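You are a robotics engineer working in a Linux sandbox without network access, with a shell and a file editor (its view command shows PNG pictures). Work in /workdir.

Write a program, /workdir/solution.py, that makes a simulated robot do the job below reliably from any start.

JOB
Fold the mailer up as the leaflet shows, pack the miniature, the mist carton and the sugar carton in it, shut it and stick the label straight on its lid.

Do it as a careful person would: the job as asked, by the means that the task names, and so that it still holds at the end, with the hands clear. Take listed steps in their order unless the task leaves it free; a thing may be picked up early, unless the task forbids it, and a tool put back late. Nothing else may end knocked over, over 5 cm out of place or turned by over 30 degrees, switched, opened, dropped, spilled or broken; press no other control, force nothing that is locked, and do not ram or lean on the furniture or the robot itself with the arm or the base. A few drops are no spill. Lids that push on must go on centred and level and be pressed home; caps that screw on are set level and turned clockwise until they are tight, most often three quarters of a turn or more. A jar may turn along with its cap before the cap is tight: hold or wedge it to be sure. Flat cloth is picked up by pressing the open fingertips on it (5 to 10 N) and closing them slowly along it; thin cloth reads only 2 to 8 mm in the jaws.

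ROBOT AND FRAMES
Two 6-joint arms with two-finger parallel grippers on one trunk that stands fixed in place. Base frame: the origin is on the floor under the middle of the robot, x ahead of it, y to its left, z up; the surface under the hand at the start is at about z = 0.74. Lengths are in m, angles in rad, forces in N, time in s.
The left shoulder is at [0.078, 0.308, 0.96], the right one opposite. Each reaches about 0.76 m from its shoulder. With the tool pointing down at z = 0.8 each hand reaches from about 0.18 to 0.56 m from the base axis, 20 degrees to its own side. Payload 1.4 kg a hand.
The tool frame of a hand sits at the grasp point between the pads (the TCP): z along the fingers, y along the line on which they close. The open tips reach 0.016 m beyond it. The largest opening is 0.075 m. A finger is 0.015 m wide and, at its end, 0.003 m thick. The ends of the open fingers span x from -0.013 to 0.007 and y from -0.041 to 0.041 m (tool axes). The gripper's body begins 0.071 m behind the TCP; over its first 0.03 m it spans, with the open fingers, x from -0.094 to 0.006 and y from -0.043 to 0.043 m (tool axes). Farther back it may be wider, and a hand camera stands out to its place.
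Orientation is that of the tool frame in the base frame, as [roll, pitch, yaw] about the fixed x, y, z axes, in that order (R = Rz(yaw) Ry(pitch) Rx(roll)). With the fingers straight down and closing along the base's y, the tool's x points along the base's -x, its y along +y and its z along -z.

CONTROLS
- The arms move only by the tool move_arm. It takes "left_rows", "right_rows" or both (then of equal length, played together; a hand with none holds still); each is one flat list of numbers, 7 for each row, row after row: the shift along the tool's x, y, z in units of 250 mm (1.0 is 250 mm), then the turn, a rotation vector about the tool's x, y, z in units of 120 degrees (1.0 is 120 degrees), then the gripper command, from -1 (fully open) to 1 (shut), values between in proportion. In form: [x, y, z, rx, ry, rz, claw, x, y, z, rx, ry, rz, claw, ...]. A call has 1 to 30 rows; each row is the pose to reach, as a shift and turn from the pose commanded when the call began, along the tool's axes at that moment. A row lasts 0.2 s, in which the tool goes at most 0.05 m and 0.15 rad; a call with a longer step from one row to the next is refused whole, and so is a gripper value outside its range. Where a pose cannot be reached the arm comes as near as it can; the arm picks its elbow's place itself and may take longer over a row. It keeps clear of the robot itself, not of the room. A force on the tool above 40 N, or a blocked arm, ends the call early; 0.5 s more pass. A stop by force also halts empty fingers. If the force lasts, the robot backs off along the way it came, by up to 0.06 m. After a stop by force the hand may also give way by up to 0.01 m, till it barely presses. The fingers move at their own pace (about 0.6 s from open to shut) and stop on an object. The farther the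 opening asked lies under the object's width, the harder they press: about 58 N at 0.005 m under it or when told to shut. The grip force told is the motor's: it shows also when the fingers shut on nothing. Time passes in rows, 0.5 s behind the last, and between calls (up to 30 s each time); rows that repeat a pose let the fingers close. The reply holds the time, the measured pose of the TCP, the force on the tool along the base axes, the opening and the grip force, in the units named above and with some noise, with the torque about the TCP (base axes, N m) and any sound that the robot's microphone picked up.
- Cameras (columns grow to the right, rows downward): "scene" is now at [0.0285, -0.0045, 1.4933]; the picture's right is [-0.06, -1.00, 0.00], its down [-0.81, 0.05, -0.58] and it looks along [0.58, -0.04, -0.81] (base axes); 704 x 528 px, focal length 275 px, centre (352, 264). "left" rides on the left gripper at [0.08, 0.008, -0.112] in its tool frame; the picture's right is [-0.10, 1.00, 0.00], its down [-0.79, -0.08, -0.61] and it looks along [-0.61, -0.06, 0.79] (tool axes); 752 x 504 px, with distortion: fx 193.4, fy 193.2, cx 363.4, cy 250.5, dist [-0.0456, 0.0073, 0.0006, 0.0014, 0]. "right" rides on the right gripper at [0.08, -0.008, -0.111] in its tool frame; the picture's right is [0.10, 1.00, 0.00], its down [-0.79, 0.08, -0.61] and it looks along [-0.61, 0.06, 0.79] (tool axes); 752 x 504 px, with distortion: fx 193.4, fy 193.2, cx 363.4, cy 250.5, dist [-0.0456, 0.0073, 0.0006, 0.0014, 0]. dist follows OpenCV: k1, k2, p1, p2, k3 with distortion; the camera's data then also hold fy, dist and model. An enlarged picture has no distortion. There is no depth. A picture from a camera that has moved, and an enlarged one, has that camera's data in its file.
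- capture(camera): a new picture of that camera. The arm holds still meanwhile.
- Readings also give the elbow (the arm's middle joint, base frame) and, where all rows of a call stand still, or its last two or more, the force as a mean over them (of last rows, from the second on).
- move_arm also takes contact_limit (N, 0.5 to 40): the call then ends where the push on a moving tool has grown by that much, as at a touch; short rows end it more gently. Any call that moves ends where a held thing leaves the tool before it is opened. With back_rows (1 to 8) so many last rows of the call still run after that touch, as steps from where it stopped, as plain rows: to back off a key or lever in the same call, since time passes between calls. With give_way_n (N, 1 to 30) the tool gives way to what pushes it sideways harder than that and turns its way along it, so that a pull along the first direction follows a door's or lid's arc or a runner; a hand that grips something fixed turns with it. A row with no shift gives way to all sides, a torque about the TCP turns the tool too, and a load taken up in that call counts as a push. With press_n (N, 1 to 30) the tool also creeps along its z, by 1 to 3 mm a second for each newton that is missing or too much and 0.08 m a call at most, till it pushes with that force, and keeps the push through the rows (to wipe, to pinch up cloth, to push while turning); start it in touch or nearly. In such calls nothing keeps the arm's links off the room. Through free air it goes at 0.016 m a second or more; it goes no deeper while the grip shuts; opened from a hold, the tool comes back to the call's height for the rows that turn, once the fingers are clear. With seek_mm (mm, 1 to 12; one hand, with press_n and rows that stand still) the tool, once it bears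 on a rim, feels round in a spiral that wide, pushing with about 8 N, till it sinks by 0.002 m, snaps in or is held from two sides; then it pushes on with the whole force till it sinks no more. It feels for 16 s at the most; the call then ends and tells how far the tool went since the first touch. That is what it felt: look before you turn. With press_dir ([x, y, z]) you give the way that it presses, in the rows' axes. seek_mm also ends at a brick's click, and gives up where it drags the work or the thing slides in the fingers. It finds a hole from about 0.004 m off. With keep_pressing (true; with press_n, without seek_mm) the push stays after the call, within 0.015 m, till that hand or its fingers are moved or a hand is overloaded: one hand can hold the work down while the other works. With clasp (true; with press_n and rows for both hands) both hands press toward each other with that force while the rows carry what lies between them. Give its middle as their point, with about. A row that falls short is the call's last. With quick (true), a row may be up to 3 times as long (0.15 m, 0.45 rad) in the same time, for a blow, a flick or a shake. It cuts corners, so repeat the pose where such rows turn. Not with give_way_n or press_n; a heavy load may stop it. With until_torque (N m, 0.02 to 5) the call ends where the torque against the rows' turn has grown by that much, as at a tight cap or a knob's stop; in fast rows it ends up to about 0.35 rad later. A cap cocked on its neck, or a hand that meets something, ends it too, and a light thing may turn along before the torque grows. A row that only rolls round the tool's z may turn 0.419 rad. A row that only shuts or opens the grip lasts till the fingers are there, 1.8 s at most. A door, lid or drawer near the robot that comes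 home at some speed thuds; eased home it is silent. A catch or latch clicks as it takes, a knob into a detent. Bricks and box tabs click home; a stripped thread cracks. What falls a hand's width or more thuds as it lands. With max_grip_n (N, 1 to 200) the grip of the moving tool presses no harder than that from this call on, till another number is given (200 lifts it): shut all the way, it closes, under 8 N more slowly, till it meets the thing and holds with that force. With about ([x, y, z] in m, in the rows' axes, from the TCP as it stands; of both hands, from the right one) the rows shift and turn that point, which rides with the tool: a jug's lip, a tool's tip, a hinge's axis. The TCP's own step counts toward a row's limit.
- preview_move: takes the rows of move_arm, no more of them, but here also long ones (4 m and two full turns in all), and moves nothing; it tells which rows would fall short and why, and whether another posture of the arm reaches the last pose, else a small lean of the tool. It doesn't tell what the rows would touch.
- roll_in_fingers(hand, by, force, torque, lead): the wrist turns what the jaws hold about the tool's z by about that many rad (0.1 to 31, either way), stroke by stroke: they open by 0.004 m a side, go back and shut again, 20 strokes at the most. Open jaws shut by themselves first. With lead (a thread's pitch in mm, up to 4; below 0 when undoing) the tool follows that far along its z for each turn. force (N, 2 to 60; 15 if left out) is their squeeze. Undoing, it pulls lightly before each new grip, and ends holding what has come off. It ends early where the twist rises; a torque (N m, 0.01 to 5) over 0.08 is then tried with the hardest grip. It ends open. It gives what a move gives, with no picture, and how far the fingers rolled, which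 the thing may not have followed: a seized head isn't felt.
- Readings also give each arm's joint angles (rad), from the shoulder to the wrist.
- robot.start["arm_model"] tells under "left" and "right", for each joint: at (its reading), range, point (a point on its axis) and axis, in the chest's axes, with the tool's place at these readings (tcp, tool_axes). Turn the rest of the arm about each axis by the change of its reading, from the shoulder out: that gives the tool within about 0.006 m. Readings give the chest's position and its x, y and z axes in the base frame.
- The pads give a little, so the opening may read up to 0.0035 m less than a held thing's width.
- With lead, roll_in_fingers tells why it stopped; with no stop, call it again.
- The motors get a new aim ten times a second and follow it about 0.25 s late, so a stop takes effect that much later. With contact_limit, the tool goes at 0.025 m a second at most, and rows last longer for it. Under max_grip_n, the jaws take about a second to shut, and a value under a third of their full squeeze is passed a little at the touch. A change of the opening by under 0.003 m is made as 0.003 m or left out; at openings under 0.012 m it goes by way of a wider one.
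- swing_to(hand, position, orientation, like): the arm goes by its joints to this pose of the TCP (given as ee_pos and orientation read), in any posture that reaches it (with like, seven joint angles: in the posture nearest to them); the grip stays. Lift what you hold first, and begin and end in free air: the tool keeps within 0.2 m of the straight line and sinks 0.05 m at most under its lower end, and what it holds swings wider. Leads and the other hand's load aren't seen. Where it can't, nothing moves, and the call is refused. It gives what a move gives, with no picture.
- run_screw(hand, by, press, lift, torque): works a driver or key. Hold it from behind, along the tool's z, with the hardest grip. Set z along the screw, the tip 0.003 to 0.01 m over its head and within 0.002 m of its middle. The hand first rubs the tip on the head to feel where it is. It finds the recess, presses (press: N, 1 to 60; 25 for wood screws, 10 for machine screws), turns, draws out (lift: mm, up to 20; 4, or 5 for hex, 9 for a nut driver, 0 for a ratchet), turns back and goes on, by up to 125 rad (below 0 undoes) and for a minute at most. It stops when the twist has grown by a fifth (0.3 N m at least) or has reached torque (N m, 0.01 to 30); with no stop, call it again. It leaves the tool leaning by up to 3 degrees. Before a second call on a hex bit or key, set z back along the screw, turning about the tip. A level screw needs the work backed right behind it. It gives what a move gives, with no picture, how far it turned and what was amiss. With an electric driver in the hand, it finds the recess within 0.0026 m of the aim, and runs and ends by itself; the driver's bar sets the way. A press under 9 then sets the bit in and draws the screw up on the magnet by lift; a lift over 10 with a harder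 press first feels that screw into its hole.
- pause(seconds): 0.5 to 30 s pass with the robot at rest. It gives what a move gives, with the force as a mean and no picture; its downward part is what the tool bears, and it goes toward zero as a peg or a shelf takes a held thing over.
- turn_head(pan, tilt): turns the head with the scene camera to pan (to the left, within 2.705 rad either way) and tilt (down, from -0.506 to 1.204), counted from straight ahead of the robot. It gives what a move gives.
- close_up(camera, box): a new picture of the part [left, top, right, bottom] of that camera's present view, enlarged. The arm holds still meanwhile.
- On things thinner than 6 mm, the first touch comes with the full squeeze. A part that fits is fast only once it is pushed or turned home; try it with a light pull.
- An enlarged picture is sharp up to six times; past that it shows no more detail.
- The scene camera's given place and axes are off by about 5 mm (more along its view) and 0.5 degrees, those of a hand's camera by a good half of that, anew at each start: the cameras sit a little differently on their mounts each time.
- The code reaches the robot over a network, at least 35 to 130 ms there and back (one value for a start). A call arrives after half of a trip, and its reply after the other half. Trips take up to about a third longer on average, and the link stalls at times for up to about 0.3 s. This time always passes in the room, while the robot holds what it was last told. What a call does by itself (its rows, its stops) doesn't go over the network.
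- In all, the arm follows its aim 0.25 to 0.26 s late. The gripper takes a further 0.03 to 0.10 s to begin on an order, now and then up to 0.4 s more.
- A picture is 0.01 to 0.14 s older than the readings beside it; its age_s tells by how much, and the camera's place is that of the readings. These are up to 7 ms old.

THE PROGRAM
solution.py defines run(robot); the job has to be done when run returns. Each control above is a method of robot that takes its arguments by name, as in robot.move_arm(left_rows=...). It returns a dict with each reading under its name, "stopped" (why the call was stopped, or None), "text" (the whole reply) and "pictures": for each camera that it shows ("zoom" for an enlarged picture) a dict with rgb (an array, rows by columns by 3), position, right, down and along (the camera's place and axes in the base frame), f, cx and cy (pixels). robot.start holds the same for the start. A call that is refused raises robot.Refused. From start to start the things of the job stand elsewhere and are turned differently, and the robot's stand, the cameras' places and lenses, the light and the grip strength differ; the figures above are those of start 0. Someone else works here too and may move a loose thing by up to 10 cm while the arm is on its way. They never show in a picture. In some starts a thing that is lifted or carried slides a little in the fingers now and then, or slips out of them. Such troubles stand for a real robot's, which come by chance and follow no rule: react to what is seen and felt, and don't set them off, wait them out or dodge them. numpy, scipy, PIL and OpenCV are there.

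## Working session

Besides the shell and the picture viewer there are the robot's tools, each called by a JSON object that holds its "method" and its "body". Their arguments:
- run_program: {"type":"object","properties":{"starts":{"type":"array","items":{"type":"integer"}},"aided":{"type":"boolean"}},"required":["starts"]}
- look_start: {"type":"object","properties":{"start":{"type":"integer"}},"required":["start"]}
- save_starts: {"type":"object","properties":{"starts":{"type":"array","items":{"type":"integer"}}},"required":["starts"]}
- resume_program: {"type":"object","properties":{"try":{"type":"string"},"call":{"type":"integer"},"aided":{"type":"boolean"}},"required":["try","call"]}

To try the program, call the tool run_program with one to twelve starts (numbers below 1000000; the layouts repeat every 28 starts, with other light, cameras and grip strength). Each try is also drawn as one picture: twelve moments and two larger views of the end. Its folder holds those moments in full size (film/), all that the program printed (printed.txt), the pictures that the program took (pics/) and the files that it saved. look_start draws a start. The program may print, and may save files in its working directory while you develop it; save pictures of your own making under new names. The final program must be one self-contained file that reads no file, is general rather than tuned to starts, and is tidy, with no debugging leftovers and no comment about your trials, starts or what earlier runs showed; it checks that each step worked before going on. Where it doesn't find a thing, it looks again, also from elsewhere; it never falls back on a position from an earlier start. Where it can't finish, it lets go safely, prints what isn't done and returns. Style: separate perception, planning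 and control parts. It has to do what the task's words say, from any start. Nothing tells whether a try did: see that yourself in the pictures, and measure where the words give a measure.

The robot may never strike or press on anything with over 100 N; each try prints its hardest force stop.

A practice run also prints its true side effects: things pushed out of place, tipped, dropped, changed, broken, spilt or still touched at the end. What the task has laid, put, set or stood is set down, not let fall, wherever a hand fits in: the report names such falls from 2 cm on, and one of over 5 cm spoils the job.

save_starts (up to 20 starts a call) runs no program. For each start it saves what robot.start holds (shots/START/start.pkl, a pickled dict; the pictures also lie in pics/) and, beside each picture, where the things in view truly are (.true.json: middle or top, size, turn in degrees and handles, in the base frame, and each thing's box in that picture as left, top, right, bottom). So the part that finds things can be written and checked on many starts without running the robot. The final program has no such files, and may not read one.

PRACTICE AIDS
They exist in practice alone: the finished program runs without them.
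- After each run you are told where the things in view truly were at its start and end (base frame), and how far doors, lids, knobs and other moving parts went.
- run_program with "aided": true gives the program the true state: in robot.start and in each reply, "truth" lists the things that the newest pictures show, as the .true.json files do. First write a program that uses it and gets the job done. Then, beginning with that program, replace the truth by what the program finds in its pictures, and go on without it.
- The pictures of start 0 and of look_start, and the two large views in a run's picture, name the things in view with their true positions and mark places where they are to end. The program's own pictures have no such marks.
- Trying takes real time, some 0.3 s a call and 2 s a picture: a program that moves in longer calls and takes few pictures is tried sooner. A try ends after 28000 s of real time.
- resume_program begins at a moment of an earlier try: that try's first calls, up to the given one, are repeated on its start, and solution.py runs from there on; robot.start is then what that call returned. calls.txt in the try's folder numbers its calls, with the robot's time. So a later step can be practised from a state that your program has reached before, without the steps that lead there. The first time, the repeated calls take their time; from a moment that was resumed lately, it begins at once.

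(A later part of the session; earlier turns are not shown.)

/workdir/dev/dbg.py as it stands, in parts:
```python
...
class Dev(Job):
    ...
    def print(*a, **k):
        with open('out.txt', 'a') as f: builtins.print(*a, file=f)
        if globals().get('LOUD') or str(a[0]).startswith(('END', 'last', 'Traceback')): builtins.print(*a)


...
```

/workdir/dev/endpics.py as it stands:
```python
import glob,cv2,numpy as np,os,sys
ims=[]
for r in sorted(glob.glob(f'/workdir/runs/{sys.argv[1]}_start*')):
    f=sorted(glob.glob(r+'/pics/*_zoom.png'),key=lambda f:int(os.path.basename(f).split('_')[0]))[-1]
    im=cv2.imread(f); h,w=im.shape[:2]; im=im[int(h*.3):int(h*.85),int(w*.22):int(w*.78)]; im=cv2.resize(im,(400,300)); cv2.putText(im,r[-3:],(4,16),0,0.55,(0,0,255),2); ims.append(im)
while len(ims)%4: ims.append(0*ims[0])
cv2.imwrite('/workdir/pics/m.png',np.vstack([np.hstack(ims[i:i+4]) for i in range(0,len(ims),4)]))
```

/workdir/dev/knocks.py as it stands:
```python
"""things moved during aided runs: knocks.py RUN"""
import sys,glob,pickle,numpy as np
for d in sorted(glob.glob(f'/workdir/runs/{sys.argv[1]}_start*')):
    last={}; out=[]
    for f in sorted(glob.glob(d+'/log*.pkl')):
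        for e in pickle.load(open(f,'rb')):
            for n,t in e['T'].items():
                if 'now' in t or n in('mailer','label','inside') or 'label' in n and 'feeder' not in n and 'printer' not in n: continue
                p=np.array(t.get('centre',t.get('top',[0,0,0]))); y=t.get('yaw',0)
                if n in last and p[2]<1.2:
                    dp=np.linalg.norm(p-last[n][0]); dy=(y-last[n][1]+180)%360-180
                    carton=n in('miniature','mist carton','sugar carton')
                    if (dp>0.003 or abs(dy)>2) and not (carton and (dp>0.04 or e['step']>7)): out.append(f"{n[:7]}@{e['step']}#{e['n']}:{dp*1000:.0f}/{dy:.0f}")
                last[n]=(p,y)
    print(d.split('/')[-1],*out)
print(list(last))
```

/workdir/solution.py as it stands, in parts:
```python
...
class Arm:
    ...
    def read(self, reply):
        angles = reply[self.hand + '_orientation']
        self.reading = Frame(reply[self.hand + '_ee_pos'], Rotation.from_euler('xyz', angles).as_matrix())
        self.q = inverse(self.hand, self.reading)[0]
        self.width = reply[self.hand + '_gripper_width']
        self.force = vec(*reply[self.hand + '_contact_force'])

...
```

```bash
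cd /workdir && cmp solution.py dev/sol_122.py && echo same && python3 dev/endpics.py 122; for d in runs/122_start*; do echo "== $d"; head -n 12 $d/printed.txt; done; wc solution.py
```

```text
same
== runs/122_start549
== runs/122_start554
== runs/122_start555
== runs/122_start556
== runs/122_start557
== runs/122_start558
== runs/122_start559
== runs/122_start560
== runs/122_start561
== runs/122_start562
== runs/122_start563
== runs/122_start564
  2635  14670 124086 solution.py
```

```bash
cd /workdir && python3 dev/knocks.py 122 2>&1 | head -n 60
```

```text
122_start549
122_start554
122_start555
122_start556
122_start557
122_start558
122_start559
122_start560
122_start561
122_start562
122_start563
122_start564
[]
```

View /workdir/pics/m.png

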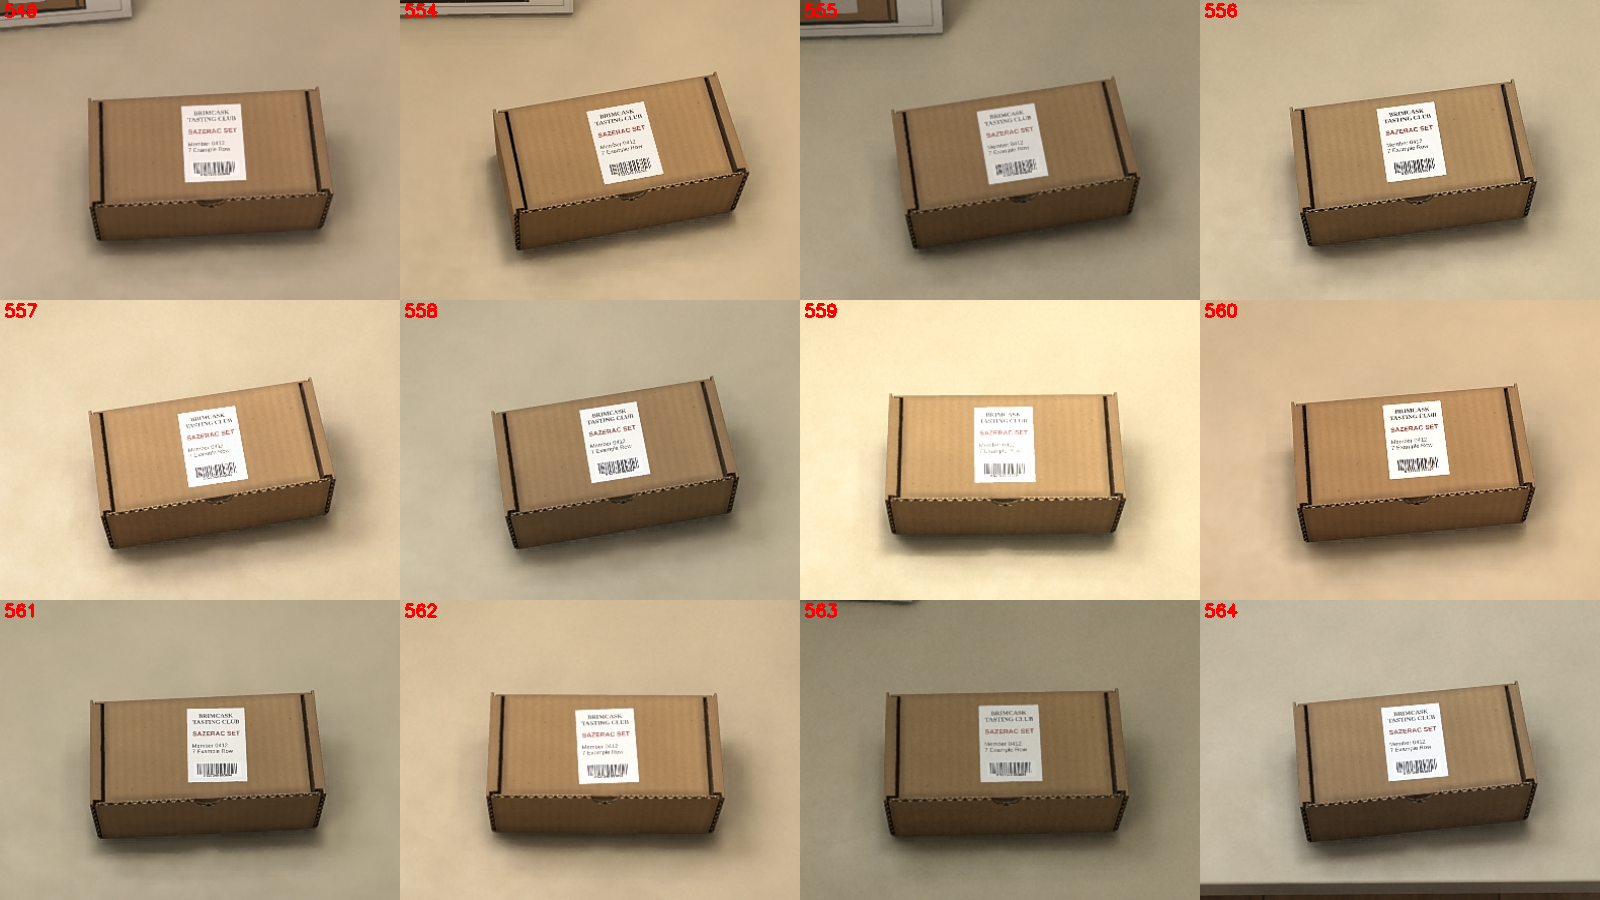

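```bash
cd /workdir && cat dev/endpics.py; ls runs/122_start555 runs/122_start555/film; cat dev/knocks.py | head -50
```

```text
import glob,cv2,numpy as np,os,sys
ims=[]
for r in sorted(glob.glob(f'/workdir/runs/{sys.argv[1]}_start*')):
    f=sorted(glob.glob(r+'/pics/*_zoom.png'),key=lambda f:int(os.path.basename(f).split('_')[0]))[-1]
    im=cv2.imread(f); h,w=im.shape[:2]; im=im[int(h*.3):int(h*.85),int(w*.22):int(w*.78)]; im=cv2.resize(im,(400,300)); cv2.putText(im,r[-3:],(4,16),0,0.55,(0,0,255),2); ims.append(im)
while len(ims)%4: ims.append(0*ims[0])
cv2.imwrite('/workdir/pics/m.png',np.vstack([np.hstack(ims[i:i+4]) for i in range(0,len(ims),4)]))
runs/122_start555:
calls.txt
film
film.png
pics
printed.txt
solution.py

runs/122_start555/film:
00_0s.png
01_42s.png
02_98s.png
03_147s.png
04_243s.png
05_343s.png
06_529s.png
07_731s.png
08_905s.png
09_1062s.png
10_1317s.png
11_1484s.png
"""things moved during aided runs: knocks.py RUN"""
import sys,glob,pickle,numpy as np
for d in sorted(glob.glob(f'/workdir/runs/{sys.argv[1]}_start*')):
    last={}; out=[]
    for f in sorted(glob.glob(d+'/log*.pkl')):
        for e in pickle.load(open(f,'rb')):
            for n,t in e['T'].items():
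                if 'now' in t or n in('mailer','label','inside') or 'label' in n and 'feeder' not in n and 'printer' not in n: continue
                p=np.array(t.get('centre',t.get('top',[0,0,0]))); y=t.get('yaw',0)
                if n in last and p[2]<1.2:
                    dp=np.linalg.norm(p-last[n][0]); dy=(y-last[n][1]+180)%360-180
                    carton=n in('miniature','mist carton','sugar carton')
                    if (dp>0.003 or abs(dy)>2) and not (carton and (dp>0.04 or e['step']>7)): out.append(f"{n[:7]}@{e['step']}#{e['n']}:{dp*1000:.0f}/{dy:.0f}")
                last[n]=(p,y)
    print(d.split('/')[-1],*out)
print(list(last))
```

```bash
cd /workdir; head -n 5 runs/122_start555/calls.txt | cut -c1-250; for d in runs/122_start*; do echo "$d $(wc -l < $d/calls.txt) $(tail -n1 $d/calls.txt | cut -c1-80) $(cmp $d/solution.py solution.py && echo same)"; done; grep -il -E "slip|left the|thud|fell|drop" runs/122_start*/calls.txt runs/117_start*/calls.txt | head; for d in runs/117_start544 runs/117_start553; do head -n 5 $d/printed.txt; done
```

```text
1 0.1 s preview_move
2 3.1 s move_arm
3 4.2 s turn_head
4 4.3 s capture
5 4.9 s close_up
runs/122_start549 1028 1028 1288.8 s close_up same
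runs/122_start554 1123 1123 1389.4 s close_up same
runs/122_start555 1197 1197 1484.3 s close_up same
runs/122_start556 979 979 1171.8 s close_up same
runs/122_start557 1144 1144 1362.8 s close_up same
runs/122_start558 965 965 1258.1 s close_up same
runs/122_start559 1021 1021 1295.5 s close_up same
runs/122_start560 1022 1022 1208.5 s close_up same
runs/122_start561 981 981 1178.1 s close_up same
runs/122_start562 1032 1032 1270.5 s close_up same
runs/122_start563 1001 1001 1188.7 s close_up same
runs/122_start564 969 969 1166.2 s close_up same
making room: the carton has slipped out of the fingers
making room: the carton has slipped out of the fingers
```

```bash
cd /workdir && grep -n -E "print\(|open\(|pickle|import |truth" solution.py | head -n 30; grep -n -i -E "#.*(start [0-9]|run [0-9]|trial|earlier run|debug|todo)" solution.py | head; python3 -c "import ast;ast.parse(open('solution.py').read());print('ok')"
```

```text
2:import re
3:from contextlib import suppress
4:from functools import lru_cache
5:from itertools import cycle, product
7:import cv2
8:import numpy as np
9:from scipy.ndimage import binary_fill_holes, distance_transform_edt, grey_closing, map_coordinates
10:from scipy.optimize import least_squares, minimize
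11:from scipy.spatial import ConvexHull, cKDTree
12:from scipy.spatial.transform import Rotation
306:    def stands_open(self):
2596:                print(f'making room: {trouble}')
2615:                    print(f'{step.name}: {trouble}')
2635:        print(f'The job is not finished: {trouble}. Not done: {", ".join(job.undone)}.')
ok
```

{"method": "run_program", "body": {"starts": [565,566,567,568,569,570,571,572,573,574,575,576]}}

```text
start 565: the program ran to its end; ended at 1206 s after 994 calls; force stops 0; side effects: none; picture: runs/123_start565/film.png
truly, at the start (base frame, m): mailer middle [0.425, -0.045, 0.741], turned -96.0 degrees; miniature middle [0.374, 0.265, 0.75], turned -5.0 degrees; mailer inside top [0.429, -0.046, 0.743], turned -96.0 degrees; mist carton middle [0.59, 0.196, 0.748], turned -11.0 degrees; sugar carton middle [0.428, 0.373, 0.748], turned 153.0 degrees; label middle [0.407, -0.37, 0.815], turned -101.0 degrees; mailer right front ear middle [0.336, -0.147, 0.741], turned to -0.0 degrees (shut 90.0, open 0.0); mailer front wall middle [0.345, -0.037, 0.741], turned to 0.0 degrees (shut 90.0, open 0.0); mailer right outer wall middle [0.412, -0.172, 0.741], turned to -0.0 degrees (shut 90.0, open 0.0); mailer right wall top middle [0.409, -0.208, 0.741], turned to -0.0 degrees (shut 90.0, open 0.0); mailer right inner wall middle [0.405, -0.244, 0.741], turned to -0.0 degrees (shut 90.0, open 0.0); mailer right back ear middle [0.492, -0.163, 0.741], turned to 0.0 degrees (shut 90.0, open 0.0); mailer left front ear middle [0.358, 0.072, 0.741], turned to -0.0 degrees (shut 90.0, open 0.0); mailer back wall middle [0.505, -0.053, 0.741], turned to -0.0 degrees (shut 90.0, open 0.0); mailer left outer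 wall middle [0.437, 0.081, 0.741], turned to -0.0 degrees (shut 90.0, open 0.0); mailer left back ear middle [0.514, 0.057, 0.741], turned to 0.0 degrees (shut 90.0, open 0.0)
truly, at the end (base frame, m): mailer middle [0.414, -0.029, 0.741], turned -89.0 degrees; sugar carton middle [0.411, -0.029, 0.788], turned 90.0 degrees; label middle [0.415, -0.03, 0.808], turned -90.0 degrees; label feeder middle [0.456, -0.38, 0.777], turned -101.0 degrees
truly, parts that move: mailer right front ear turns from 90 (shut) to 0 (open) degrees: -0 at the start, -33.4 to 156 on the way, 89.4 at the end; mailer front wall turns from 90 (shut) to 0 (open) degrees: 0 at the start, 0 to 148.4 on the way, 89.2 at the end; mailer right outer wall turns from 90 (shut) to 0 (open) degrees: -0 at the start, -0 to 90.3 on the way, 89.6 at the end; mailer right wall top turns from 90 (shut) to 0 (open) degrees: -0 at the start, -0.1 to 99.2 on the way, 81.6 at the end; mailer right inner wall turns from 90 (shut) to 0 (open) degrees: -0 at the start, -0 to 108.7 on the way, 97.7 at the end; mailer right back ear turns from 90 (shut) to 0 (open) degrees: 0 at the start, 0 to 161.7 on the way, 89.4 at the end; mailer left front ear turns from 90 (shut) to 0 (open) degrees: -0 at the start, -33.3 to 156.7 on the way, 89.4 at the end; mailer back wall turns from 90 (shut) to 0 (open) degrees: -0 at the start, -0 to 91.2 on the way, 91.1 at the end

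start 566: the program ran to its end; ended at 1196 s after 975 calls; force stops 0; side effects: none; picture: runs/123_start566/film.png
truly, at the start (base frame, m): mailer middle [0.391, 0.004, 0.741], turned -79.0 degrees; miniature middle [0.311, 0.311, 0.75], turned 66.0 degrees; mailer inside top [0.394, 0.005, 0.743], turned -79.0 degrees; mist carton middle [0.449, 0.299, 0.748], turned 33.0 degrees; sugar carton middle [0.46, 0.407, 0.748], turned -5.0 degrees; label middle [0.321, -0.308, 0.815], turned -105.0 degrees; label feeder middle [0.369, -0.321, 0.777], turned -105.0 degrees; mailer left inner wall middle [0.352, 0.2, 0.741], turned to -0.0 degrees (shut 90.0, open 0.0); mailer left wall top middle [0.359, 0.165, 0.741], turned to -0.0 degrees (shut 90.0, open 0.0); mailer left outer wall middle [0.366, 0.129, 0.741], turned to -0.0 degrees (shut 90.0, open 0.0); mailer left front ear middle [0.293, 0.097, 0.741], turned to -0.0 degrees (shut 90.0, open 0.0); mailer left back ear middle [0.446, 0.127, 0.741], turned to 0.0 degrees (shut 90.0, open 0.0); mailer left lid wing middle [0.525, 0.139, 0.741], turned to 0.0 degrees (shut 90.0, open 0.0); mailer front wall middle [0.312, -0.011, 0.741], turned to 0.0 degrees (shut 90.0, open 0.0); mailer right inner wall middle [0.429, -0.192, 0.741], turned to -0.0 degrees (shut 90.0, open 0.0); mailer back wall middle [0.469, 0.019, 0.741], turned to -0.0 degrees (shut 90.0, open 0.0)
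truly, at the end (base frame, m): mailer middle [0.397, -0.001, 0.741], turned -80.0 degrees; sugar carton middle [0.396, 0.006, 0.788], turned -81.0 degrees; label middle [0.4, -0.003, 0.808], turned -80.0 degrees; label feeder middle [0.369, -0.321, 0.777], turned -105.0 degrees
truly, parts that move: mailer left inner wall turns from 90 (shut) to 0 (open) degrees: -0 at the start, -0 to 110.4 on the way, 96.5 at the end; mailer left wall top turns from 90 (shut) to 0 (open) degrees: -0 at the start, -0.2 to 98.1 on the way, 82.9 at the end; mailer left outer wall turns from 90 (shut) to 0 (open) degrees: -0 at the start, -5.4 to 90.4 on the way, 89.6 at the end; mailer left front ear turns from 90 (shut) to 0 (open) degrees: -0 at the start, -27.9 to 154.1 on the way, 89.7 at the end; mailer left back ear turns from 90 (shut) to 0 (open) degrees: 0 at the start, 0 to 163.9 on the way, 90 at the end; mailer left lid wing turns from 90 (shut) to 0 (open) degrees: 0 at the start, -1.5 to 172 on the way, 100.2 at the end; mailer front wall turns from 90 (shut) to 0 (open) degrees: 0 at the start, 0 to 146.5 on the way, 89.2 at the end; mailer right inner wall turns from 90 (shut) to 0 (open) degrees: -0 at the start, -0 to 110.3 on the way, 96.7 at the end

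start 567: the program ran to its end; ended at 1255 s after 1009 calls; force stops 0; side effects: none; picture: runs/123_start567/film.png
truly, at the start (base frame, m): mailer middle [0.373, -0.094, 0.742], turned -81.0 degrees; miniature middle [0.467, 0.265, 0.75], turned 126.0 degrees; mailer inside top [0.376, -0.094, 0.743], turned -81.0 degrees; mist carton middle [0.535, 0.118, 0.748], turned -36.0 degrees; sugar carton middle [0.367, 0.403, 0.748], turned -176.0 degrees; label middle [0.418, -0.403, 0.815], turned -61.0 degrees; mailer front wall middle [0.294, -0.106, 0.742], turned to -0.0 degrees (shut 90.0, open 0.0); mailer right front ear middle [0.312, -0.215, 0.742], turned to -0.0 degrees (shut 90.0, open 0.0); mailer left front ear middle [0.278, 0.003, 0.742], turned to 0.0 degrees (shut 90.0, open 0.0); mailer right outer wall middle [0.392, -0.22, 0.742], turned to 0.1 degrees (shut 90.0, open 0.0); mailer back wall middle [0.452, -0.082, 0.741], turned to 0.0 degrees (shut 90.0, open 0.0); mailer left outer wall middle [0.353, 0.031, 0.742], turned to 0.0 degrees (shut 90.0, open 0.0); mailer left inner wall middle [0.342, 0.103, 0.742], turned to 0.0 degrees (shut 90.0, open 0.0); mailer right wall top middle [0.397, -0.256, 0.742], turned to -0.0 degrees (shut 90.0, open 0.0); mailer right back ear middle [0.467, -0.191, 0.741], turned to 0.0 degrees (shut 90.0, open 0.0); mailer left back ear middle [0.433, 0.027, 0.742], turned to 0.0 degrees (shut 90.0, open 0.0)
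truly, at the end (base frame, m): mailer middle [0.387, 0.005, 0.741], turned -82.0 degrees; sugar carton middle [0.387, 0.005, 0.788], turned 97.0 degrees; label middle [0.391, 0.005, 0.808], turned -82.0 degrees; label feeder middle [0.462, -0.378, 0.777], turned -61.0 degrees
truly, parts that move: mailer front wall turns from 90 (shut) to 0 (open) degrees: -0 at the start, -0 to 146.8 on the way, 89.2 at the end; mailer right front ear turns from 90 (shut) to 0 (open) degrees: -0 at the start, -27.9 to 153.6 on the way, 89.4 at the end; mailer left front ear turns from 90 (shut) to 0 (open) degrees: 0 at the start, -27.9 to 152.6 on the way, 89.4 at the end; mailer right outer wall turns from 90 (shut) to 0 (open) degrees: 0.1 at the start, -0 to 90.3 on the way, 89.6 at the end; mailer back wall turns from 90 (shut) to 0 (open) degrees: 0 at the start, 0 to 91.2 on the way, 91.1 at the end; mailer left outer wall turns from 90 (shut) to 0 (open) degrees: 0 at the start, -4.9 to 90.4 on the way, 89.6 at the end; mailer left inner wall turns from 90 (shut) to 0 (open) degrees: 0 at the start, 0 to 110.2 on the way, 84.7 at the end; mailer right wall top turns from 90 (shut) to 0 (open) degrees: -0 at the start, -0.1 to 99.1 on the way, 82.1 at the end

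start 568: the program ran to its end; ended at 1320 s after 1024 calls; force stops 0; side effects: none; picture: runs/123_start568/film.png
truly, at the start (base frame, m): mailer middle [0.329, -0.158, 0.741], turned -113.0 degrees; miniature middle [0.333, 0.326, 0.75], turned -147.0 degrees; mailer inside top [0.333, -0.16, 0.743], turned -113.0 degrees; mist carton middle [0.526, -0.019, 0.748], turned 43.0 degrees; sugar carton middle [0.511, 0.215, 0.748], turned -66.0 degrees; label middle [0.478, -0.415, 0.815], turned -77.0 degrees; mailer back wall middle [0.403, -0.189, 0.741], turned to -0.0 degrees (shut 90.0, open 0.0); mailer right back ear middle [0.358, -0.29, 0.741], turned to 0.0 degrees (shut 90.0, open 0.0); mailer right outer wall middle [0.28, -0.275, 0.741], turned to -0.0 degrees (shut 90.0, open 0.0); mailer left inner wall middle [0.408, 0.026, 0.741], turned to -0.0 degrees (shut 90.0, open 0.0); mailer left front ear middle [0.3, -0.026, 0.741], turned to -0.0 degrees (shut 90.0, open 0.0); mailer lid middle [0.475, -0.22, 0.741], turned to -0.0 degrees (shut 90.0, open 0.0); mailer left wall top middle [0.394, -0.007, 0.741], turned to -0.0 degrees (shut 90.0, open 0.0); mailer right lid wing middle [0.433, -0.317, 0.741], turned to 0.0 degrees (shut 90.0, open 0.0); mailer right wall top middle [0.265, -0.309, 0.741], turned to -0.0 degrees (shut 90.0, open 0.0); mailer front wall middle [0.256, -0.127, 0.741], turned to 0.0 degrees (shut 90.0, open 0.0)
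truly, at the end (base frame, m): mailer middle [0.385, -0.005, 0.741], turned -81.0 degrees; mist carton middle [0.39, -0.001, 0.771], turned -81.0 degrees; sugar carton middle [0.382, 0.002, 0.788], turned -82.0 degrees; label middle [0.39, -0.008, 0.808], turned -82.0 degrees; label feeder middle [0.527, -0.404, 0.777], turned -77.0 degrees
truly, parts that move: mailer back wall turns from 90 (shut) to 0 (open) degrees: -0 at the start, -0 to 91.2 on the way, 91.1 at the end; mailer right back ear turns from 90 (shut) to 0 (open) degrees: 0 at the start, 0 to 168.7 on the way, 89.4 at the end; mailer right outer wall turns from 90 (shut) to 0 (open) degrees: -0 at the start, -0 to 90 on the way, 89.6 at the end; mailer left inner wall turns from 90 (shut) to 0 (open) degrees: -0 at the start, -0 to 110.2 on the way, 84.7 at the end; mailer left front ear turns from 90 (shut) to 0 (open) degrees: -0 at the start, -28.3 to 151.2 on the way, 89.4 at the end; mailer lid turns from 90 (shut) to 0 (open) degrees: -0 at the start, -52.9 to 91.5 on the way, 91.5 at the end; mailer left wall top turns from 90 (shut) to 0 (open) degrees: -0 at the start, -0.1 to 98.9 on the way, 94.6 at the end; mailer right lid wing turns from 90 (shut) to 0 (open) degrees: 0 at the start, 0 to 172 on the way, 100.2 at the end

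start 569: the program ran to its end; ended at 1194 s after 961 calls; force stops 0; side effects: none; picture: runs/123_start569/film.png
truly, at the start (base frame, m): mailer middle [0.407, -0.098, 0.741], turned -96.0 degrees; miniature middle [0.366, 0.369, 0.75], turned 95.0 degrees; mailer inside top [0.411, -0.098, 0.743], turned -96.0 degrees; mist carton middle [0.528, 0.111, 0.748], turned 109.0 degrees; sugar carton middle [0.615, 0.227, 0.748], turned 146.0 degrees; label middle [0.493, -0.399, 0.815], turned -69.0 degrees; mailer left inner wall middle [0.427, 0.101, 0.741], turned to -0.0 degrees (shut 90.0, open 0.0); mailer left wall top middle [0.424, 0.065, 0.741], turned to -0.0 degrees (shut 90.0, open 0.0); mailer left front ear middle [0.34, 0.02, 0.741], turned to -0.0 degrees (shut 90.0, open 0.0); mailer left outer wall middle [0.42, 0.029, 0.741], turned to -0.0 degrees (shut 90.0, open 0.0); mailer left back ear middle [0.496, 0.004, 0.741], turned to 0.0 degrees (shut 90.0, open 0.0); mailer right inner wall middle [0.386, -0.296, 0.741], turned to -0.0 degrees (shut 90.0, open 0.0); mailer right wall top middle [0.39, -0.26, 0.741], turned to -0.0 degrees (shut 90.0, open 0.0); mailer front wall middle [0.327, -0.089, 0.741], turned to -0.0 degrees (shut 90.0, open 0.0); label feeder middle [0.54, -0.381, 0.777], turned -69.0 degrees; mailer right front ear middle [0.317, -0.199, 0.741], turned to -0.0 degrees (shut 90.0, open 0.0)
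truly, at the end (base frame, m): mailer middle [0.405, -0.027, 0.741], turned -85.0 degrees; sugar carton middle [0.403, -0.023, 0.788], turned 95.0 degrees; label middle [0.408, -0.03, 0.808], turned -86.0 degrees; label feeder middle [0.54, -0.381, 0.777], turned -69.0 degrees
truly, parts that move: mailer left inner wall turns from 90 (shut) to 0 (open) degrees: -0 at the start, -0 to 110.4 on the way, 84.6 at the end; mailer left wall top turns from 90 (shut) to 0 (open) degrees: -0 at the start, -0.2 to 98.8 on the way, 94.7 at the end; mailer left front ear turns from 90 (shut) to 0 (open) degrees: -0 at the start, -27.9 to 152.3 on the way, 89.4 at the end; mailer left outer wall turns from 90 (shut) to 0 (open) degrees: -0 at the start, -6.6 to 90.3 on the way, 89.6 at the end; mailer left back ear turns from 90 (shut) to 0 (open) degrees: 0 at the start, 0 to 164.4 on the way, 89.4 at the end; mailer right inner wall turns from 90 (shut) to 0 (open) degrees: -0 at the start, -0 to 108.7 on the way, 97.4 at the end; mailer right wall top turns from 90 (shut) to 0 (open) degrees: -0 at the start, -0.1 to 99.1 on the way, 81.9 at the end; mailer front wall turns from 90 (shut) to 0 (open) degrees: -0 at the start, -0 to 147 on the way, 89.2 at the end

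start 570: the program ran to its end; ended at 1223 s after 961 calls; force stops 0; side effects: none; picture: runs/123_start570/film.png
truly, at the start (base frame, m): mailer middle [0.439, -0.134, 0.741], turned -78.0 degrees; miniature middle [0.385, 0.201, 0.75], turned 15.0 degrees; mailer inside top [0.443, -0.133, 0.743], turned -78.0 degrees; mist carton middle [0.488, 0.098, 0.748], turned -52.0 degrees; sugar carton middle [0.575, 0.228, 0.748], turned 60.0 degrees; label middle [0.611, -0.446, 0.815], turned -118.0 degrees; mailer right front ear middle [0.385, -0.258, 0.741], turned to -0.0 degrees (shut 90.0, open 0.0); mailer front wall middle [0.361, -0.151, 0.741], turned to 0.0 degrees (shut 90.0, open 0.0); mailer right outer wall middle [0.465, -0.258, 0.741], turned to -0.0 degrees (shut 90.0, open 0.0); mailer left inner wall middle [0.398, 0.061, 0.741], turned to -0.0 degrees (shut 90.0, open 0.0); mailer right wall top middle [0.473, -0.294, 0.741], turned to -0.0 degrees (shut 90.0, open 0.0); mailer left wall top middle [0.406, 0.026, 0.741], turned to -0.0 degrees (shut 90.0, open 0.0); mailer right inner wall middle [0.48, -0.33, 0.741], turned to -0.0 degrees (shut 90.0, open 0.0); mailer left outer wall middle [0.413, -0.01, 0.741], turned to -0.0 degrees (shut 90.0, open 0.0); mailer left front ear middle [0.34, -0.042, 0.741], turned to -0.0 degrees (shut 90.0, open 0.0); mailer right back ear middle [0.539, -0.226, 0.741], turned to 0.0 degrees (shut 90.0, open 0.0)
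truly, at the end (base frame, m): sugar carton middle [0.408, -0.015, 0.788], turned 88.0 degrees; label middle [0.41, -0.018, 0.808], turned -92.0 degrees
truly, parts that move: mailer right front ear turns from 90 (shut) to 0 (open) degrees: -0 at the start, -24.4 to 152.3 on the way, 89.4 at the end; mailer front wall turns from 90 (shut) to 0 (open) degrees: 0 at the start, 0 to 145.4 on the way, 89.2 at the end; mailer right outer wall turns from 90 (shut) to 0 (open) degrees: -0 at the start, -0 to 90.3 on the way, 89.6 at the end; mailer left inner wall turns from 90 (shut) to 0 (open) degrees: -0 at the start, -0 to 110 on the way, 84.6 at the end; mailer right wall top turns from 90 (shut) to 0 (open) degrees: -0 at the start, -0.1 to 99.2 on the way, 81 at the end; mailer left wall top turns from 90 (shut) to 0 (open) degrees: -0 at the start, -0.1 to 98.3 on the way, 94.7 at the end; mailer right inner wall turns from 90 (shut) to 0 (open) degrees: -0 at the start, -0 to 109.3 on the way, 98.3 at the end; mailer left outer wall turns from 90 (shut) to 0 (open) degrees: -0 at the start, -6.1 to 90.3 on the way, 89.6 at the end

start 571: the program ran to its end; ended at 1399 s after 1105 calls; force stops 0; side effects: none; picture: runs/123_start571/film.png
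truly, at the start (base frame, m): mailer middle [0.357, -0.059, 0.741], turned 57.0 degrees; miniature middle [0.247, 0.242, 0.75], turned 112.0 degrees; mailer inside top [0.354, -0.057, 0.743], turned 57.0 degrees; mist carton middle [0.348, 0.162, 0.748], turned -57.0 degrees; sugar carton middle [0.371, 0.279, 0.748], turned -129.0 degrees; label middle [0.27, -0.424, 0.815], turned -57.0 degrees; mailer left outer wall middle [0.288, -0.166, 0.741], turned to -0.0 degrees (shut 90.0, open 0.0); mailer left back ear middle [0.231, -0.109, 0.741], turned to 0.0 degrees (shut 90.0, open 0.0); mailer left wall top middle [0.268, -0.197, 0.741], turned to -0.0 degrees (shut 90.0, open 0.0); mailer right lid wing middle [0.283, 0.116, 0.741], turned to 0.0 degrees (shut 90.0, open 0.0); mailer back wall middle [0.29, -0.015, 0.741], turned to -0.0 degrees (shut 90.0, open 0.0); mailer left front ear middle [0.363, -0.194, 0.741], turned to -0.0 degrees (shut 90.0, open 0.0); mailer right back ear middle [0.352, 0.076, 0.741], turned to 0.0 degrees (shut 90.0, open 0.0); mailer front wall middle [0.424, -0.103, 0.741], turned to -0.0 degrees (shut 90.0, open 0.0); mailer left inner wall middle [0.248, -0.227, 0.741], turned to -0.0 degrees (shut 90.0, open 0.0); mailer right inner wall middle [0.466, 0.108, 0.741], turned to -0.0 degrees (shut 90.0, open 0.0)
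truly, at the end (base frame, m): mailer middle [0.406, -0.013, 0.741], turned -74.0 degrees; sugar carton middle [0.404, -0.011, 0.788], turned 107.0 degrees; label middle [0.405, -0.016, 0.808], turned -75.0 degrees; label feeder middle [0.312, -0.396, 0.777], turned -57.0 degrees
truly, parts that move: mailer left outer wall turns from 90 (shut) to 0 (open) degrees: -0 at the start, -4.4 to 90.4 on the way, 89.6 at the end; mailer left back ear turns from 90 (shut) to 0 (open) degrees: 0 at the start, 0 to 166.6 on the way, 89.4 at the end; mailer left wall top turns from 90 (shut) to 0 (open) degrees: -0 at the start, -0.2 to 97.8 on the way, 94.7 at the end; mailer right lid wing turns from 90 (shut) to 0 (open) degrees: 0 at the start, -0.4 to 172 on the way, 100.4 at the end; mailer back wall turns from 90 (shut) to 0 (open) degrees: -0 at the start, -0 to 91.2 on the way, 91.1 at the end; mailer left front ear turns from 90 (shut) to 0 (open) degrees: -0 at the start, -24.3 to 152.3 on the way, 89.4 at the end; mailer right back ear turns from 90 (shut) to 0 (open) degrees: 0 at the start, 0 to 165.5 on the way, 89.4 at the end; mailer front wall turns from 90 (shut) to 0 (open) degrees: -0 at the start, -0 to 145.2 on the way, 89.2 at the end

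start 572: the program ran to its end; ended at 1316 s after 1020 calls; force stops 0; side effects: none; picture: runs/123_start572/film.png
truly, at the start (base frame, m): mailer middle [0.431, -0.013, 0.741], turned -156.0 degrees; miniature middle [0.331, 0.285, 0.75], turned 52.0 degrees; mailer inside top [0.432, -0.017, 0.743], turned -156.0 degrees; mist carton middle [0.57, 0.229, 0.748], turned -79.0 degrees; sugar carton middle [0.447, 0.347, 0.748], turned 77.0 degrees; label middle [0.321, -0.432, 0.815], turned -67.0 degrees; label feeder middle [0.367, -0.412, 0.777], turned -67.0 degrees; mailer right lid wing middle [0.397, -0.2, 0.741], turned to 0.0 degrees (shut 90.0, open 0.0); mailer right back ear middle [0.362, -0.129, 0.741], turned to 0.0 degrees (shut 90.0, open 0.0); mailer tuck flap middle [0.525, -0.227, 0.741], turned to -0.0 degrees (shut 90.0, open 0.0); mailer right inner wall middle [0.248, -0.094, 0.741], turned to -0.0 degrees (shut 90.0, open 0.0); mailer lid middle [0.495, -0.158, 0.741], turned to -0.0 degrees (shut 90.0, open 0.0); mailer right wall top middle [0.281, -0.079, 0.741], turned to -0.0 degrees (shut 90.0, open 0.0)
truly, at the end (base frame, m): sugar carton middle [0.382, 0.002, 0.788], turned 92.0 degrees; label middle [0.385, -0.001, 0.808], turned -89.0 degrees; label feeder middle [0.367, -0.412, 0.777], turned -67.0 degrees
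truly, parts that move: mailer right lid wing turns from 90 (shut) to 0 (open) degrees: 0 at the start, 0 to 172 on the way, 100.3 at the end; mailer right back ear turns from 90 (shut) to 0 (open) degrees: 0 at the start, 0 to 160.7 on the way, 89.4 at the end; mailer tuck flap turns from 90 (shut) to 0 (open) degrees: -0 at the start, -3.4 to 114.8 on the way, 88.1 at the end; mailer right inner wall turns from 90 (shut) to 0 (open) degrees: -0 at the start, -0 to 108.3 on the way, 97.1 at the end; mailer lid turns from 90 (shut) to 0 (open) degrees: -0 at the start, -46.2 to 91.5 on the way, 91.5 at the end; mailer right wall top turns from 90 (shut) to 0 (open) degrees: -0 at the start, -0.1 to 99.2 on the way, 82.3 at the end; mailer front wall turns from 90 (shut) to 0 (open) degrees: -0 at the start, -0 to 146.2 on the way, 89.2 at the end; mailer left front ear turns from 90 (shut) to 0 (open) degrees: -0 at the start, -27 to 154.2 on the way, 89.4 at the end

start 573: the program ran to its end; ended at 1331 s after 1112 calls; force stops 0; side effects: none; picture: runs/123_start573/film.png
truly, at the start (base frame, m): mailer middle [0.528, -0.081, 0.741], turned 136.0 degrees; miniature middle [0.613, 0.236, 0.75], turned -25.0 degrees; mailer inside top [0.525, -0.084, 0.743], turned 136.0 degrees; mist carton middle [0.6, 0.396, 0.748], turned 134.0 degrees; sugar carton middle [0.415, 0.289, 0.748], turned -25.0 degrees; label middle [0.441, -0.363, 0.815], turned -94.0 degrees; mailer right inner wall middle [0.385, 0.059, 0.741], turned to -0.0 degrees (shut 90.0, open 0.0); label feeder middle [0.491, -0.367, 0.777], turned -94.0 degrees; mailer right wall top middle [0.411, 0.034, 0.741], turned to -0.0 degrees (shut 90.0, open 0.0); mailer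 tuck flap middle [0.364, -0.247, 0.741], turned to -0.0 degrees (shut 90.0, open 0.0); mailer right outer wall middle [0.437, 0.008, 0.741], turned to -0.0 degrees (shut 90.0, open 0.0); mailer right front ear middle [0.504, 0.052, 0.741], turned to -0.0 degrees (shut 90.0, open 0.0); mailer right back ear middle [0.394, -0.06, 0.741], turned to 0.0 degrees (shut 90.0, open 0.0); mailer left lid wing middle [0.493, -0.268, 0.741], turned to 0.0 degrees (shut 90.0, open 0.0); mailer lid middle [0.417, -0.194, 0.741], turned to -0.0 degrees (shut 90.0, open 0.0); mailer right lid wing middle [0.341, -0.119, 0.741], turned to 0.0 degrees (shut 90.0, open 0.0)
truly, at the end (base frame, m): mailer middle [0.404, -0.016, 0.741], turned -90.0 degrees; mailer inside top [0.408, -0.016, 0.743], turned -90.0 degrees; sugar carton middle [0.402, -0.016, 0.788], turned -91.0 degrees; label middle [0.405, -0.016, 0.808], turned -90.0 degrees; label feeder middle [0.491, -0.367, 0.777], turned -94.0 degrees
truly, parts that move: mailer right inner wall turns from 90 (shut) to 0 (open) degrees: -0 at the start, -0 to 109.8 on the way, 98.4 at the end; mailer right wall top turns from 90 (shut) to 0 (open) degrees: -0 at the start, -0.1 to 98.1 on the way, 80.9 at the end; mailer tuck flap turns from 90 (shut) to 0 (open) degrees: -0 at the start, -3.3 to 114.8 on the way, 88.1 at the end; mailer right outer wall turns from 90 (shut) to 0 (open) degrees: -0 at the start, -0 to 90 on the way, 89.7 at the end; mailer right front ear turns from 90 (shut) to 0 (open) degrees: -0 at the start, -26.7 to 156 on the way, 89.4 at the end; mailer right back ear turns from 90 (shut) to 0 (open) degrees: 0 at the start, 0 to 155.7 on the way, 89.4 at the end; mailer left lid wing turns from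 90 (shut) to 0 (open) degrees: 0 at the start, -1.5 to 172 on the way, 100 at the end; mailer lid turns from 90 (shut) to 0 (open) degrees: -0 at the start, -46.8 to 91.5 on the way, 91.5 at the end

start 574: the program ran to its end; ended at 1257 s after 1098 calls; force stops 1, the hardest at 102 N; side effects: none; picture: runs/123_start574/film.png
truly, at the start (base frame, m): mailer middle [0.388, -0.042, 0.741], turned -101.0 degrees; miniature middle [0.346, 0.261, 0.75], turned 169.0 degrees; mailer inside top [0.392, -0.042, 0.743], turned -101.0 degrees; mist carton middle [0.539, 0.128, 0.748], turned -150.0 degrees; sugar carton middle [0.463, 0.273, 0.748], turned 73.0 degrees; label middle [0.547, -0.418, 0.815], turned -63.0 degrees; mailer right front ear middle [0.29, -0.134, 0.741], turned to -0.0 degrees (shut 90.0, open 0.0); mailer front wall middle [0.31, -0.026, 0.741], turned to 0.0 degrees (shut 90.0, open 0.0); mailer right outer wall middle [0.363, -0.166, 0.741], turned to -0.0 degrees (shut 90.0, open 0.0); mailer left inner wall middle [0.427, 0.154, 0.741], turned to -0.0 degrees (shut 90.0, open 0.0); mailer right wall top middle [0.356, -0.202, 0.741], turned to -0.0 degrees (shut 90.0, open 0.0); mailer left wall top middle [0.42, 0.119, 0.741], turned to -0.0 degrees (shut 90.0, open 0.0); mailer left front ear middle [0.333, 0.082, 0.741], turned to -0.0 degrees (shut 90.0, open 0.0); mailer left outer wall middle [0.413, 0.083, 0.741], turned to -0.0 degrees (shut 90.0, open 0.0); mailer right inner wall middle [0.349, -0.238, 0.741], turned to -0.0 degrees (shut 90.0, open 0.0); mailer right back ear middle [0.443, -0.165, 0.741], turned to 0.0 degrees (shut 90.0, open 0.0)
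truly, at the end (base frame, m): sugar carton middle [0.384, -0.03, 0.788], turned 93.0 degrees; label middle [0.385, -0.041, 0.808], turned -88.0 degrees; label feeder middle [0.591, -0.395, 0.777], turned -63.0 degrees
truly, parts that move: mailer right front ear turns from 90 (shut) to 0 (open) degrees: -0 at the start, -34.3 to 154.4 on the way, 89.4 at the end; mailer front wall turns from 90 (shut) to 0 (open) degrees: 0 at the start, 0 to 148.5 on the way, 89.2 at the end; mailer right outer wall turns from 90 (shut) to 0 (open) degrees: -0 at the start, -0 to 90.2 on the way, 89.6 at the end; mailer left inner wall turns from 90 (shut) to 0 (open) degrees: -0 at the start, -0 to 109.7 on the way, 84.7 at the end; mailer right wall top turns from 90 (shut) to 0 (open) degrees: -0 at the start, -0.1 to 99.1 on the way, 82.5 at the end; mailer left wall top turns from 90 (shut) to 0 (open) degrees: -0 at the start, -0.1 to 98.7 on the way, 94.6 at the end; mailer left front ear turns from 90 (shut) to 0 (open) degrees: -0 at the start, -34.2 to 155.2 on the way, 89.4 at the end; mailer left outer wall turns from 90 (shut) to 0 (open) degrees: -0 at the start, -6.6 to 90.4 on the way, 89.6 at the end
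shutting the lid: a move was stopped (stopped in row 6 (left hand): the force on the tool passed its limit at 102 N (the readings are from after the stop); the commanded pose is now the measured one)
shutting the lid: the flap does not go in

start 575: the program ran to its end; ended at 1106 s after 929 calls; force stops 0; side effects: none; picture: runs/123_start575/film.png
truly, at the start (base frame, m): mailer middle [0.467, -0.038, 0.741], turned -80.0 degrees; miniature middle [0.458, 0.294, 0.75], turned -175.0 degrees; mailer inside top [0.471, -0.037, 0.743], turned -80.0 degrees; mist carton middle [0.582, 0.298, 0.748], turned 65.0 degrees; sugar carton middle [0.637, 0.411, 0.748], turned -8.0 degrees; label middle [0.384, -0.379, 0.815], turned -93.0 degrees; label feeder middle [0.434, -0.381, 0.777], turned -93.0 degrees; mailer right inner wall middle [0.502, -0.234, 0.741], turned to -0.0 degrees (shut 90.0, open 0.0); mailer right front ear middle [0.409, -0.16, 0.741], turned to -0.0 degrees (shut 90.0, open 0.0); mailer right wall top middle [0.495, -0.199, 0.741], turned to -0.0 degrees (shut 90.0, open 0.0); mailer right outer wall middle [0.489, -0.163, 0.741], turned to -0.0 degrees (shut 90.0, open 0.0); mailer front wall middle [0.388, -0.052, 0.741], turned to 0.0 degrees (shut 90.0, open 0.0)
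truly, at the end (base frame, m): sugar carton middle [0.402, -0.003, 0.788], turned -91.0 degrees; label middle [0.401, -0.013, 0.808], turned -90.0 degrees; label feeder middle [0.434, -0.381, 0.777], turned -93.0 degrees
truly, parts that move: mailer right inner wall turns from 90 (shut) to 0 (open) degrees: -0 at the start, -0 to 110.2 on the way, 97.6 at the end; mailer right front ear turns from 90 (shut) to 0 (open) degrees: -0 at the start, -28.8 to 155.4 on the way, 89.4 at the end; mailer right wall top turns from 90 (shut) to 0 (open) degrees: -0 at the start, -0.1 to 99.2 on the way, 81.7 at the end; mailer right outer wall turns from 90 (shut) to 0 (open) degrees: -0 at the start, -0 to 90.3 on the way, 89.6 at the end; mailer front wall turns from 90 (shut) to 0 (open) degrees: 0 at the start, 0 to 147.4 on the way, 89.2 at the end; mailer left front ear turns from 90 (shut) to 0 (open) degrees: -0 at the start, -29 to 154.6 on the way, 89.4 at the end; mailer left outer wall turns from 90 (shut) to 0 (open) degrees: -0 at the start, -5.5 to 90.4 on the way, 89.6 at the end; mailer left wall top turns from 90 (shut) to 0 (open) degrees: -0 at the start, -0.2 to 98.6 on the way, 94.7 at the end

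start 576: the program ran to its end; ended at 1252 s after 1035 calls; force stops 0; side effects: none; picture: runs/123_start576/film.png
truly, at the start (base frame, m): mailer middle [0.246, -0.065, 0.741], turned -89.0 degrees; miniature middle [0.422, 0.177, 0.75], turned -100.0 degrees; mailer inside top [0.25, -0.065, 0.743], turned -89.0 degrees; mist carton middle [0.47, 0.319, 0.748], turned -76.0 degrees; sugar carton middle [0.509, 0.121, 0.748], turned -7.0 degrees; label middle [0.31, -0.408, 0.815], turned -61.0 degrees; mailer right back ear middle [0.327, -0.173, 0.741], turned to 0.0 degrees (shut 90.0, open 0.0); mailer right lid wing middle [0.406, -0.167, 0.741], turned to 0.0 degrees (shut 90.0, open 0.0); mailer right outer wall middle [0.249, -0.192, 0.741], turned to -0.0 degrees (shut 90.0, open 0.0); mailer right wall top middle [0.25, -0.228, 0.741], turned to -0.0 degrees (shut 90.0, open 0.0); mailer right inner wall middle [0.251, -0.264, 0.741], turned to -0.0 degrees (shut 90.0, open 0.0); mailer back wall middle [0.326, -0.063, 0.741], turned to -0.0 degrees (shut 90.0, open 0.0); mailer lid middle [0.404, -0.061, 0.741], turned to -0.0 degrees (shut 90.0, open 0.0); mailer left back ear middle [0.322, 0.047, 0.741], turned to 0.0 degrees (shut 90.0, open 0.0); mailer left wall top middle [0.242, 0.099, 0.741], turned to -0.0 degrees (shut 90.0, open 0.0); mailer left inner wall middle [0.241, 0.135, 0.741], turned to -0.0 degrees (shut 90.0, open 0.0)
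truly, at the end (base frame, m): mailer middle [0.393, 0.009, 0.741], turned -88.0 degrees; mailer inside top [0.397, 0.009, 0.743], turned -88.0 degrees; mist carton middle [0.394, 0.014, 0.771], turned 92.0 degrees; sugar carton middle [0.394, 0.01, 0.788], turned -89.0 degrees; label middle [0.391, 0.007, 0.808], turned -88.0 degrees; label feeder middle [0.354, -0.384, 0.777], turned -61.0 degrees
truly, parts that move: mailer right back ear turns from 90 (shut) to 0 (open) degrees: 0 at the start, 0 to 163.1 on the way, 89.4 at the end; mailer right lid wing turns from 90 (shut) to 0 (open) degrees: 0 at the start, 0 to 172 on the way, 100.1 at the end; mailer right outer wall turns from 90 (shut) to 0 (open) degrees: -0 at the start, -0 to 90.3 on the way, 89.6 at the end; mailer right wall top turns from 90 (shut) to 0 (open) degrees: -0 at the start, -0.1 to 99 on the way, 81.9 at the end; mailer right inner wall turns from 90 (shut) to 0 (open) degrees: -0 at the start, -0 to 110.1 on the way, 97.4 at the end; mailer back wall turns from 90 (shut) to 0 (open) degrees: -0 at the start, -0 to 91.2 on the way, 91.1 at the end; mailer lid turns from 90 (shut) to 0 (open) degrees: -0 at the start, -47.2 to 91.5 on the way, 91.5 at the end; mailer left back ear turns from 90 (shut) to 0 (open) degrees: 0 at the start, 0 to 163.5 on the way, 89.4 at the end
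making room: the carton has slipped out of the fingers
```

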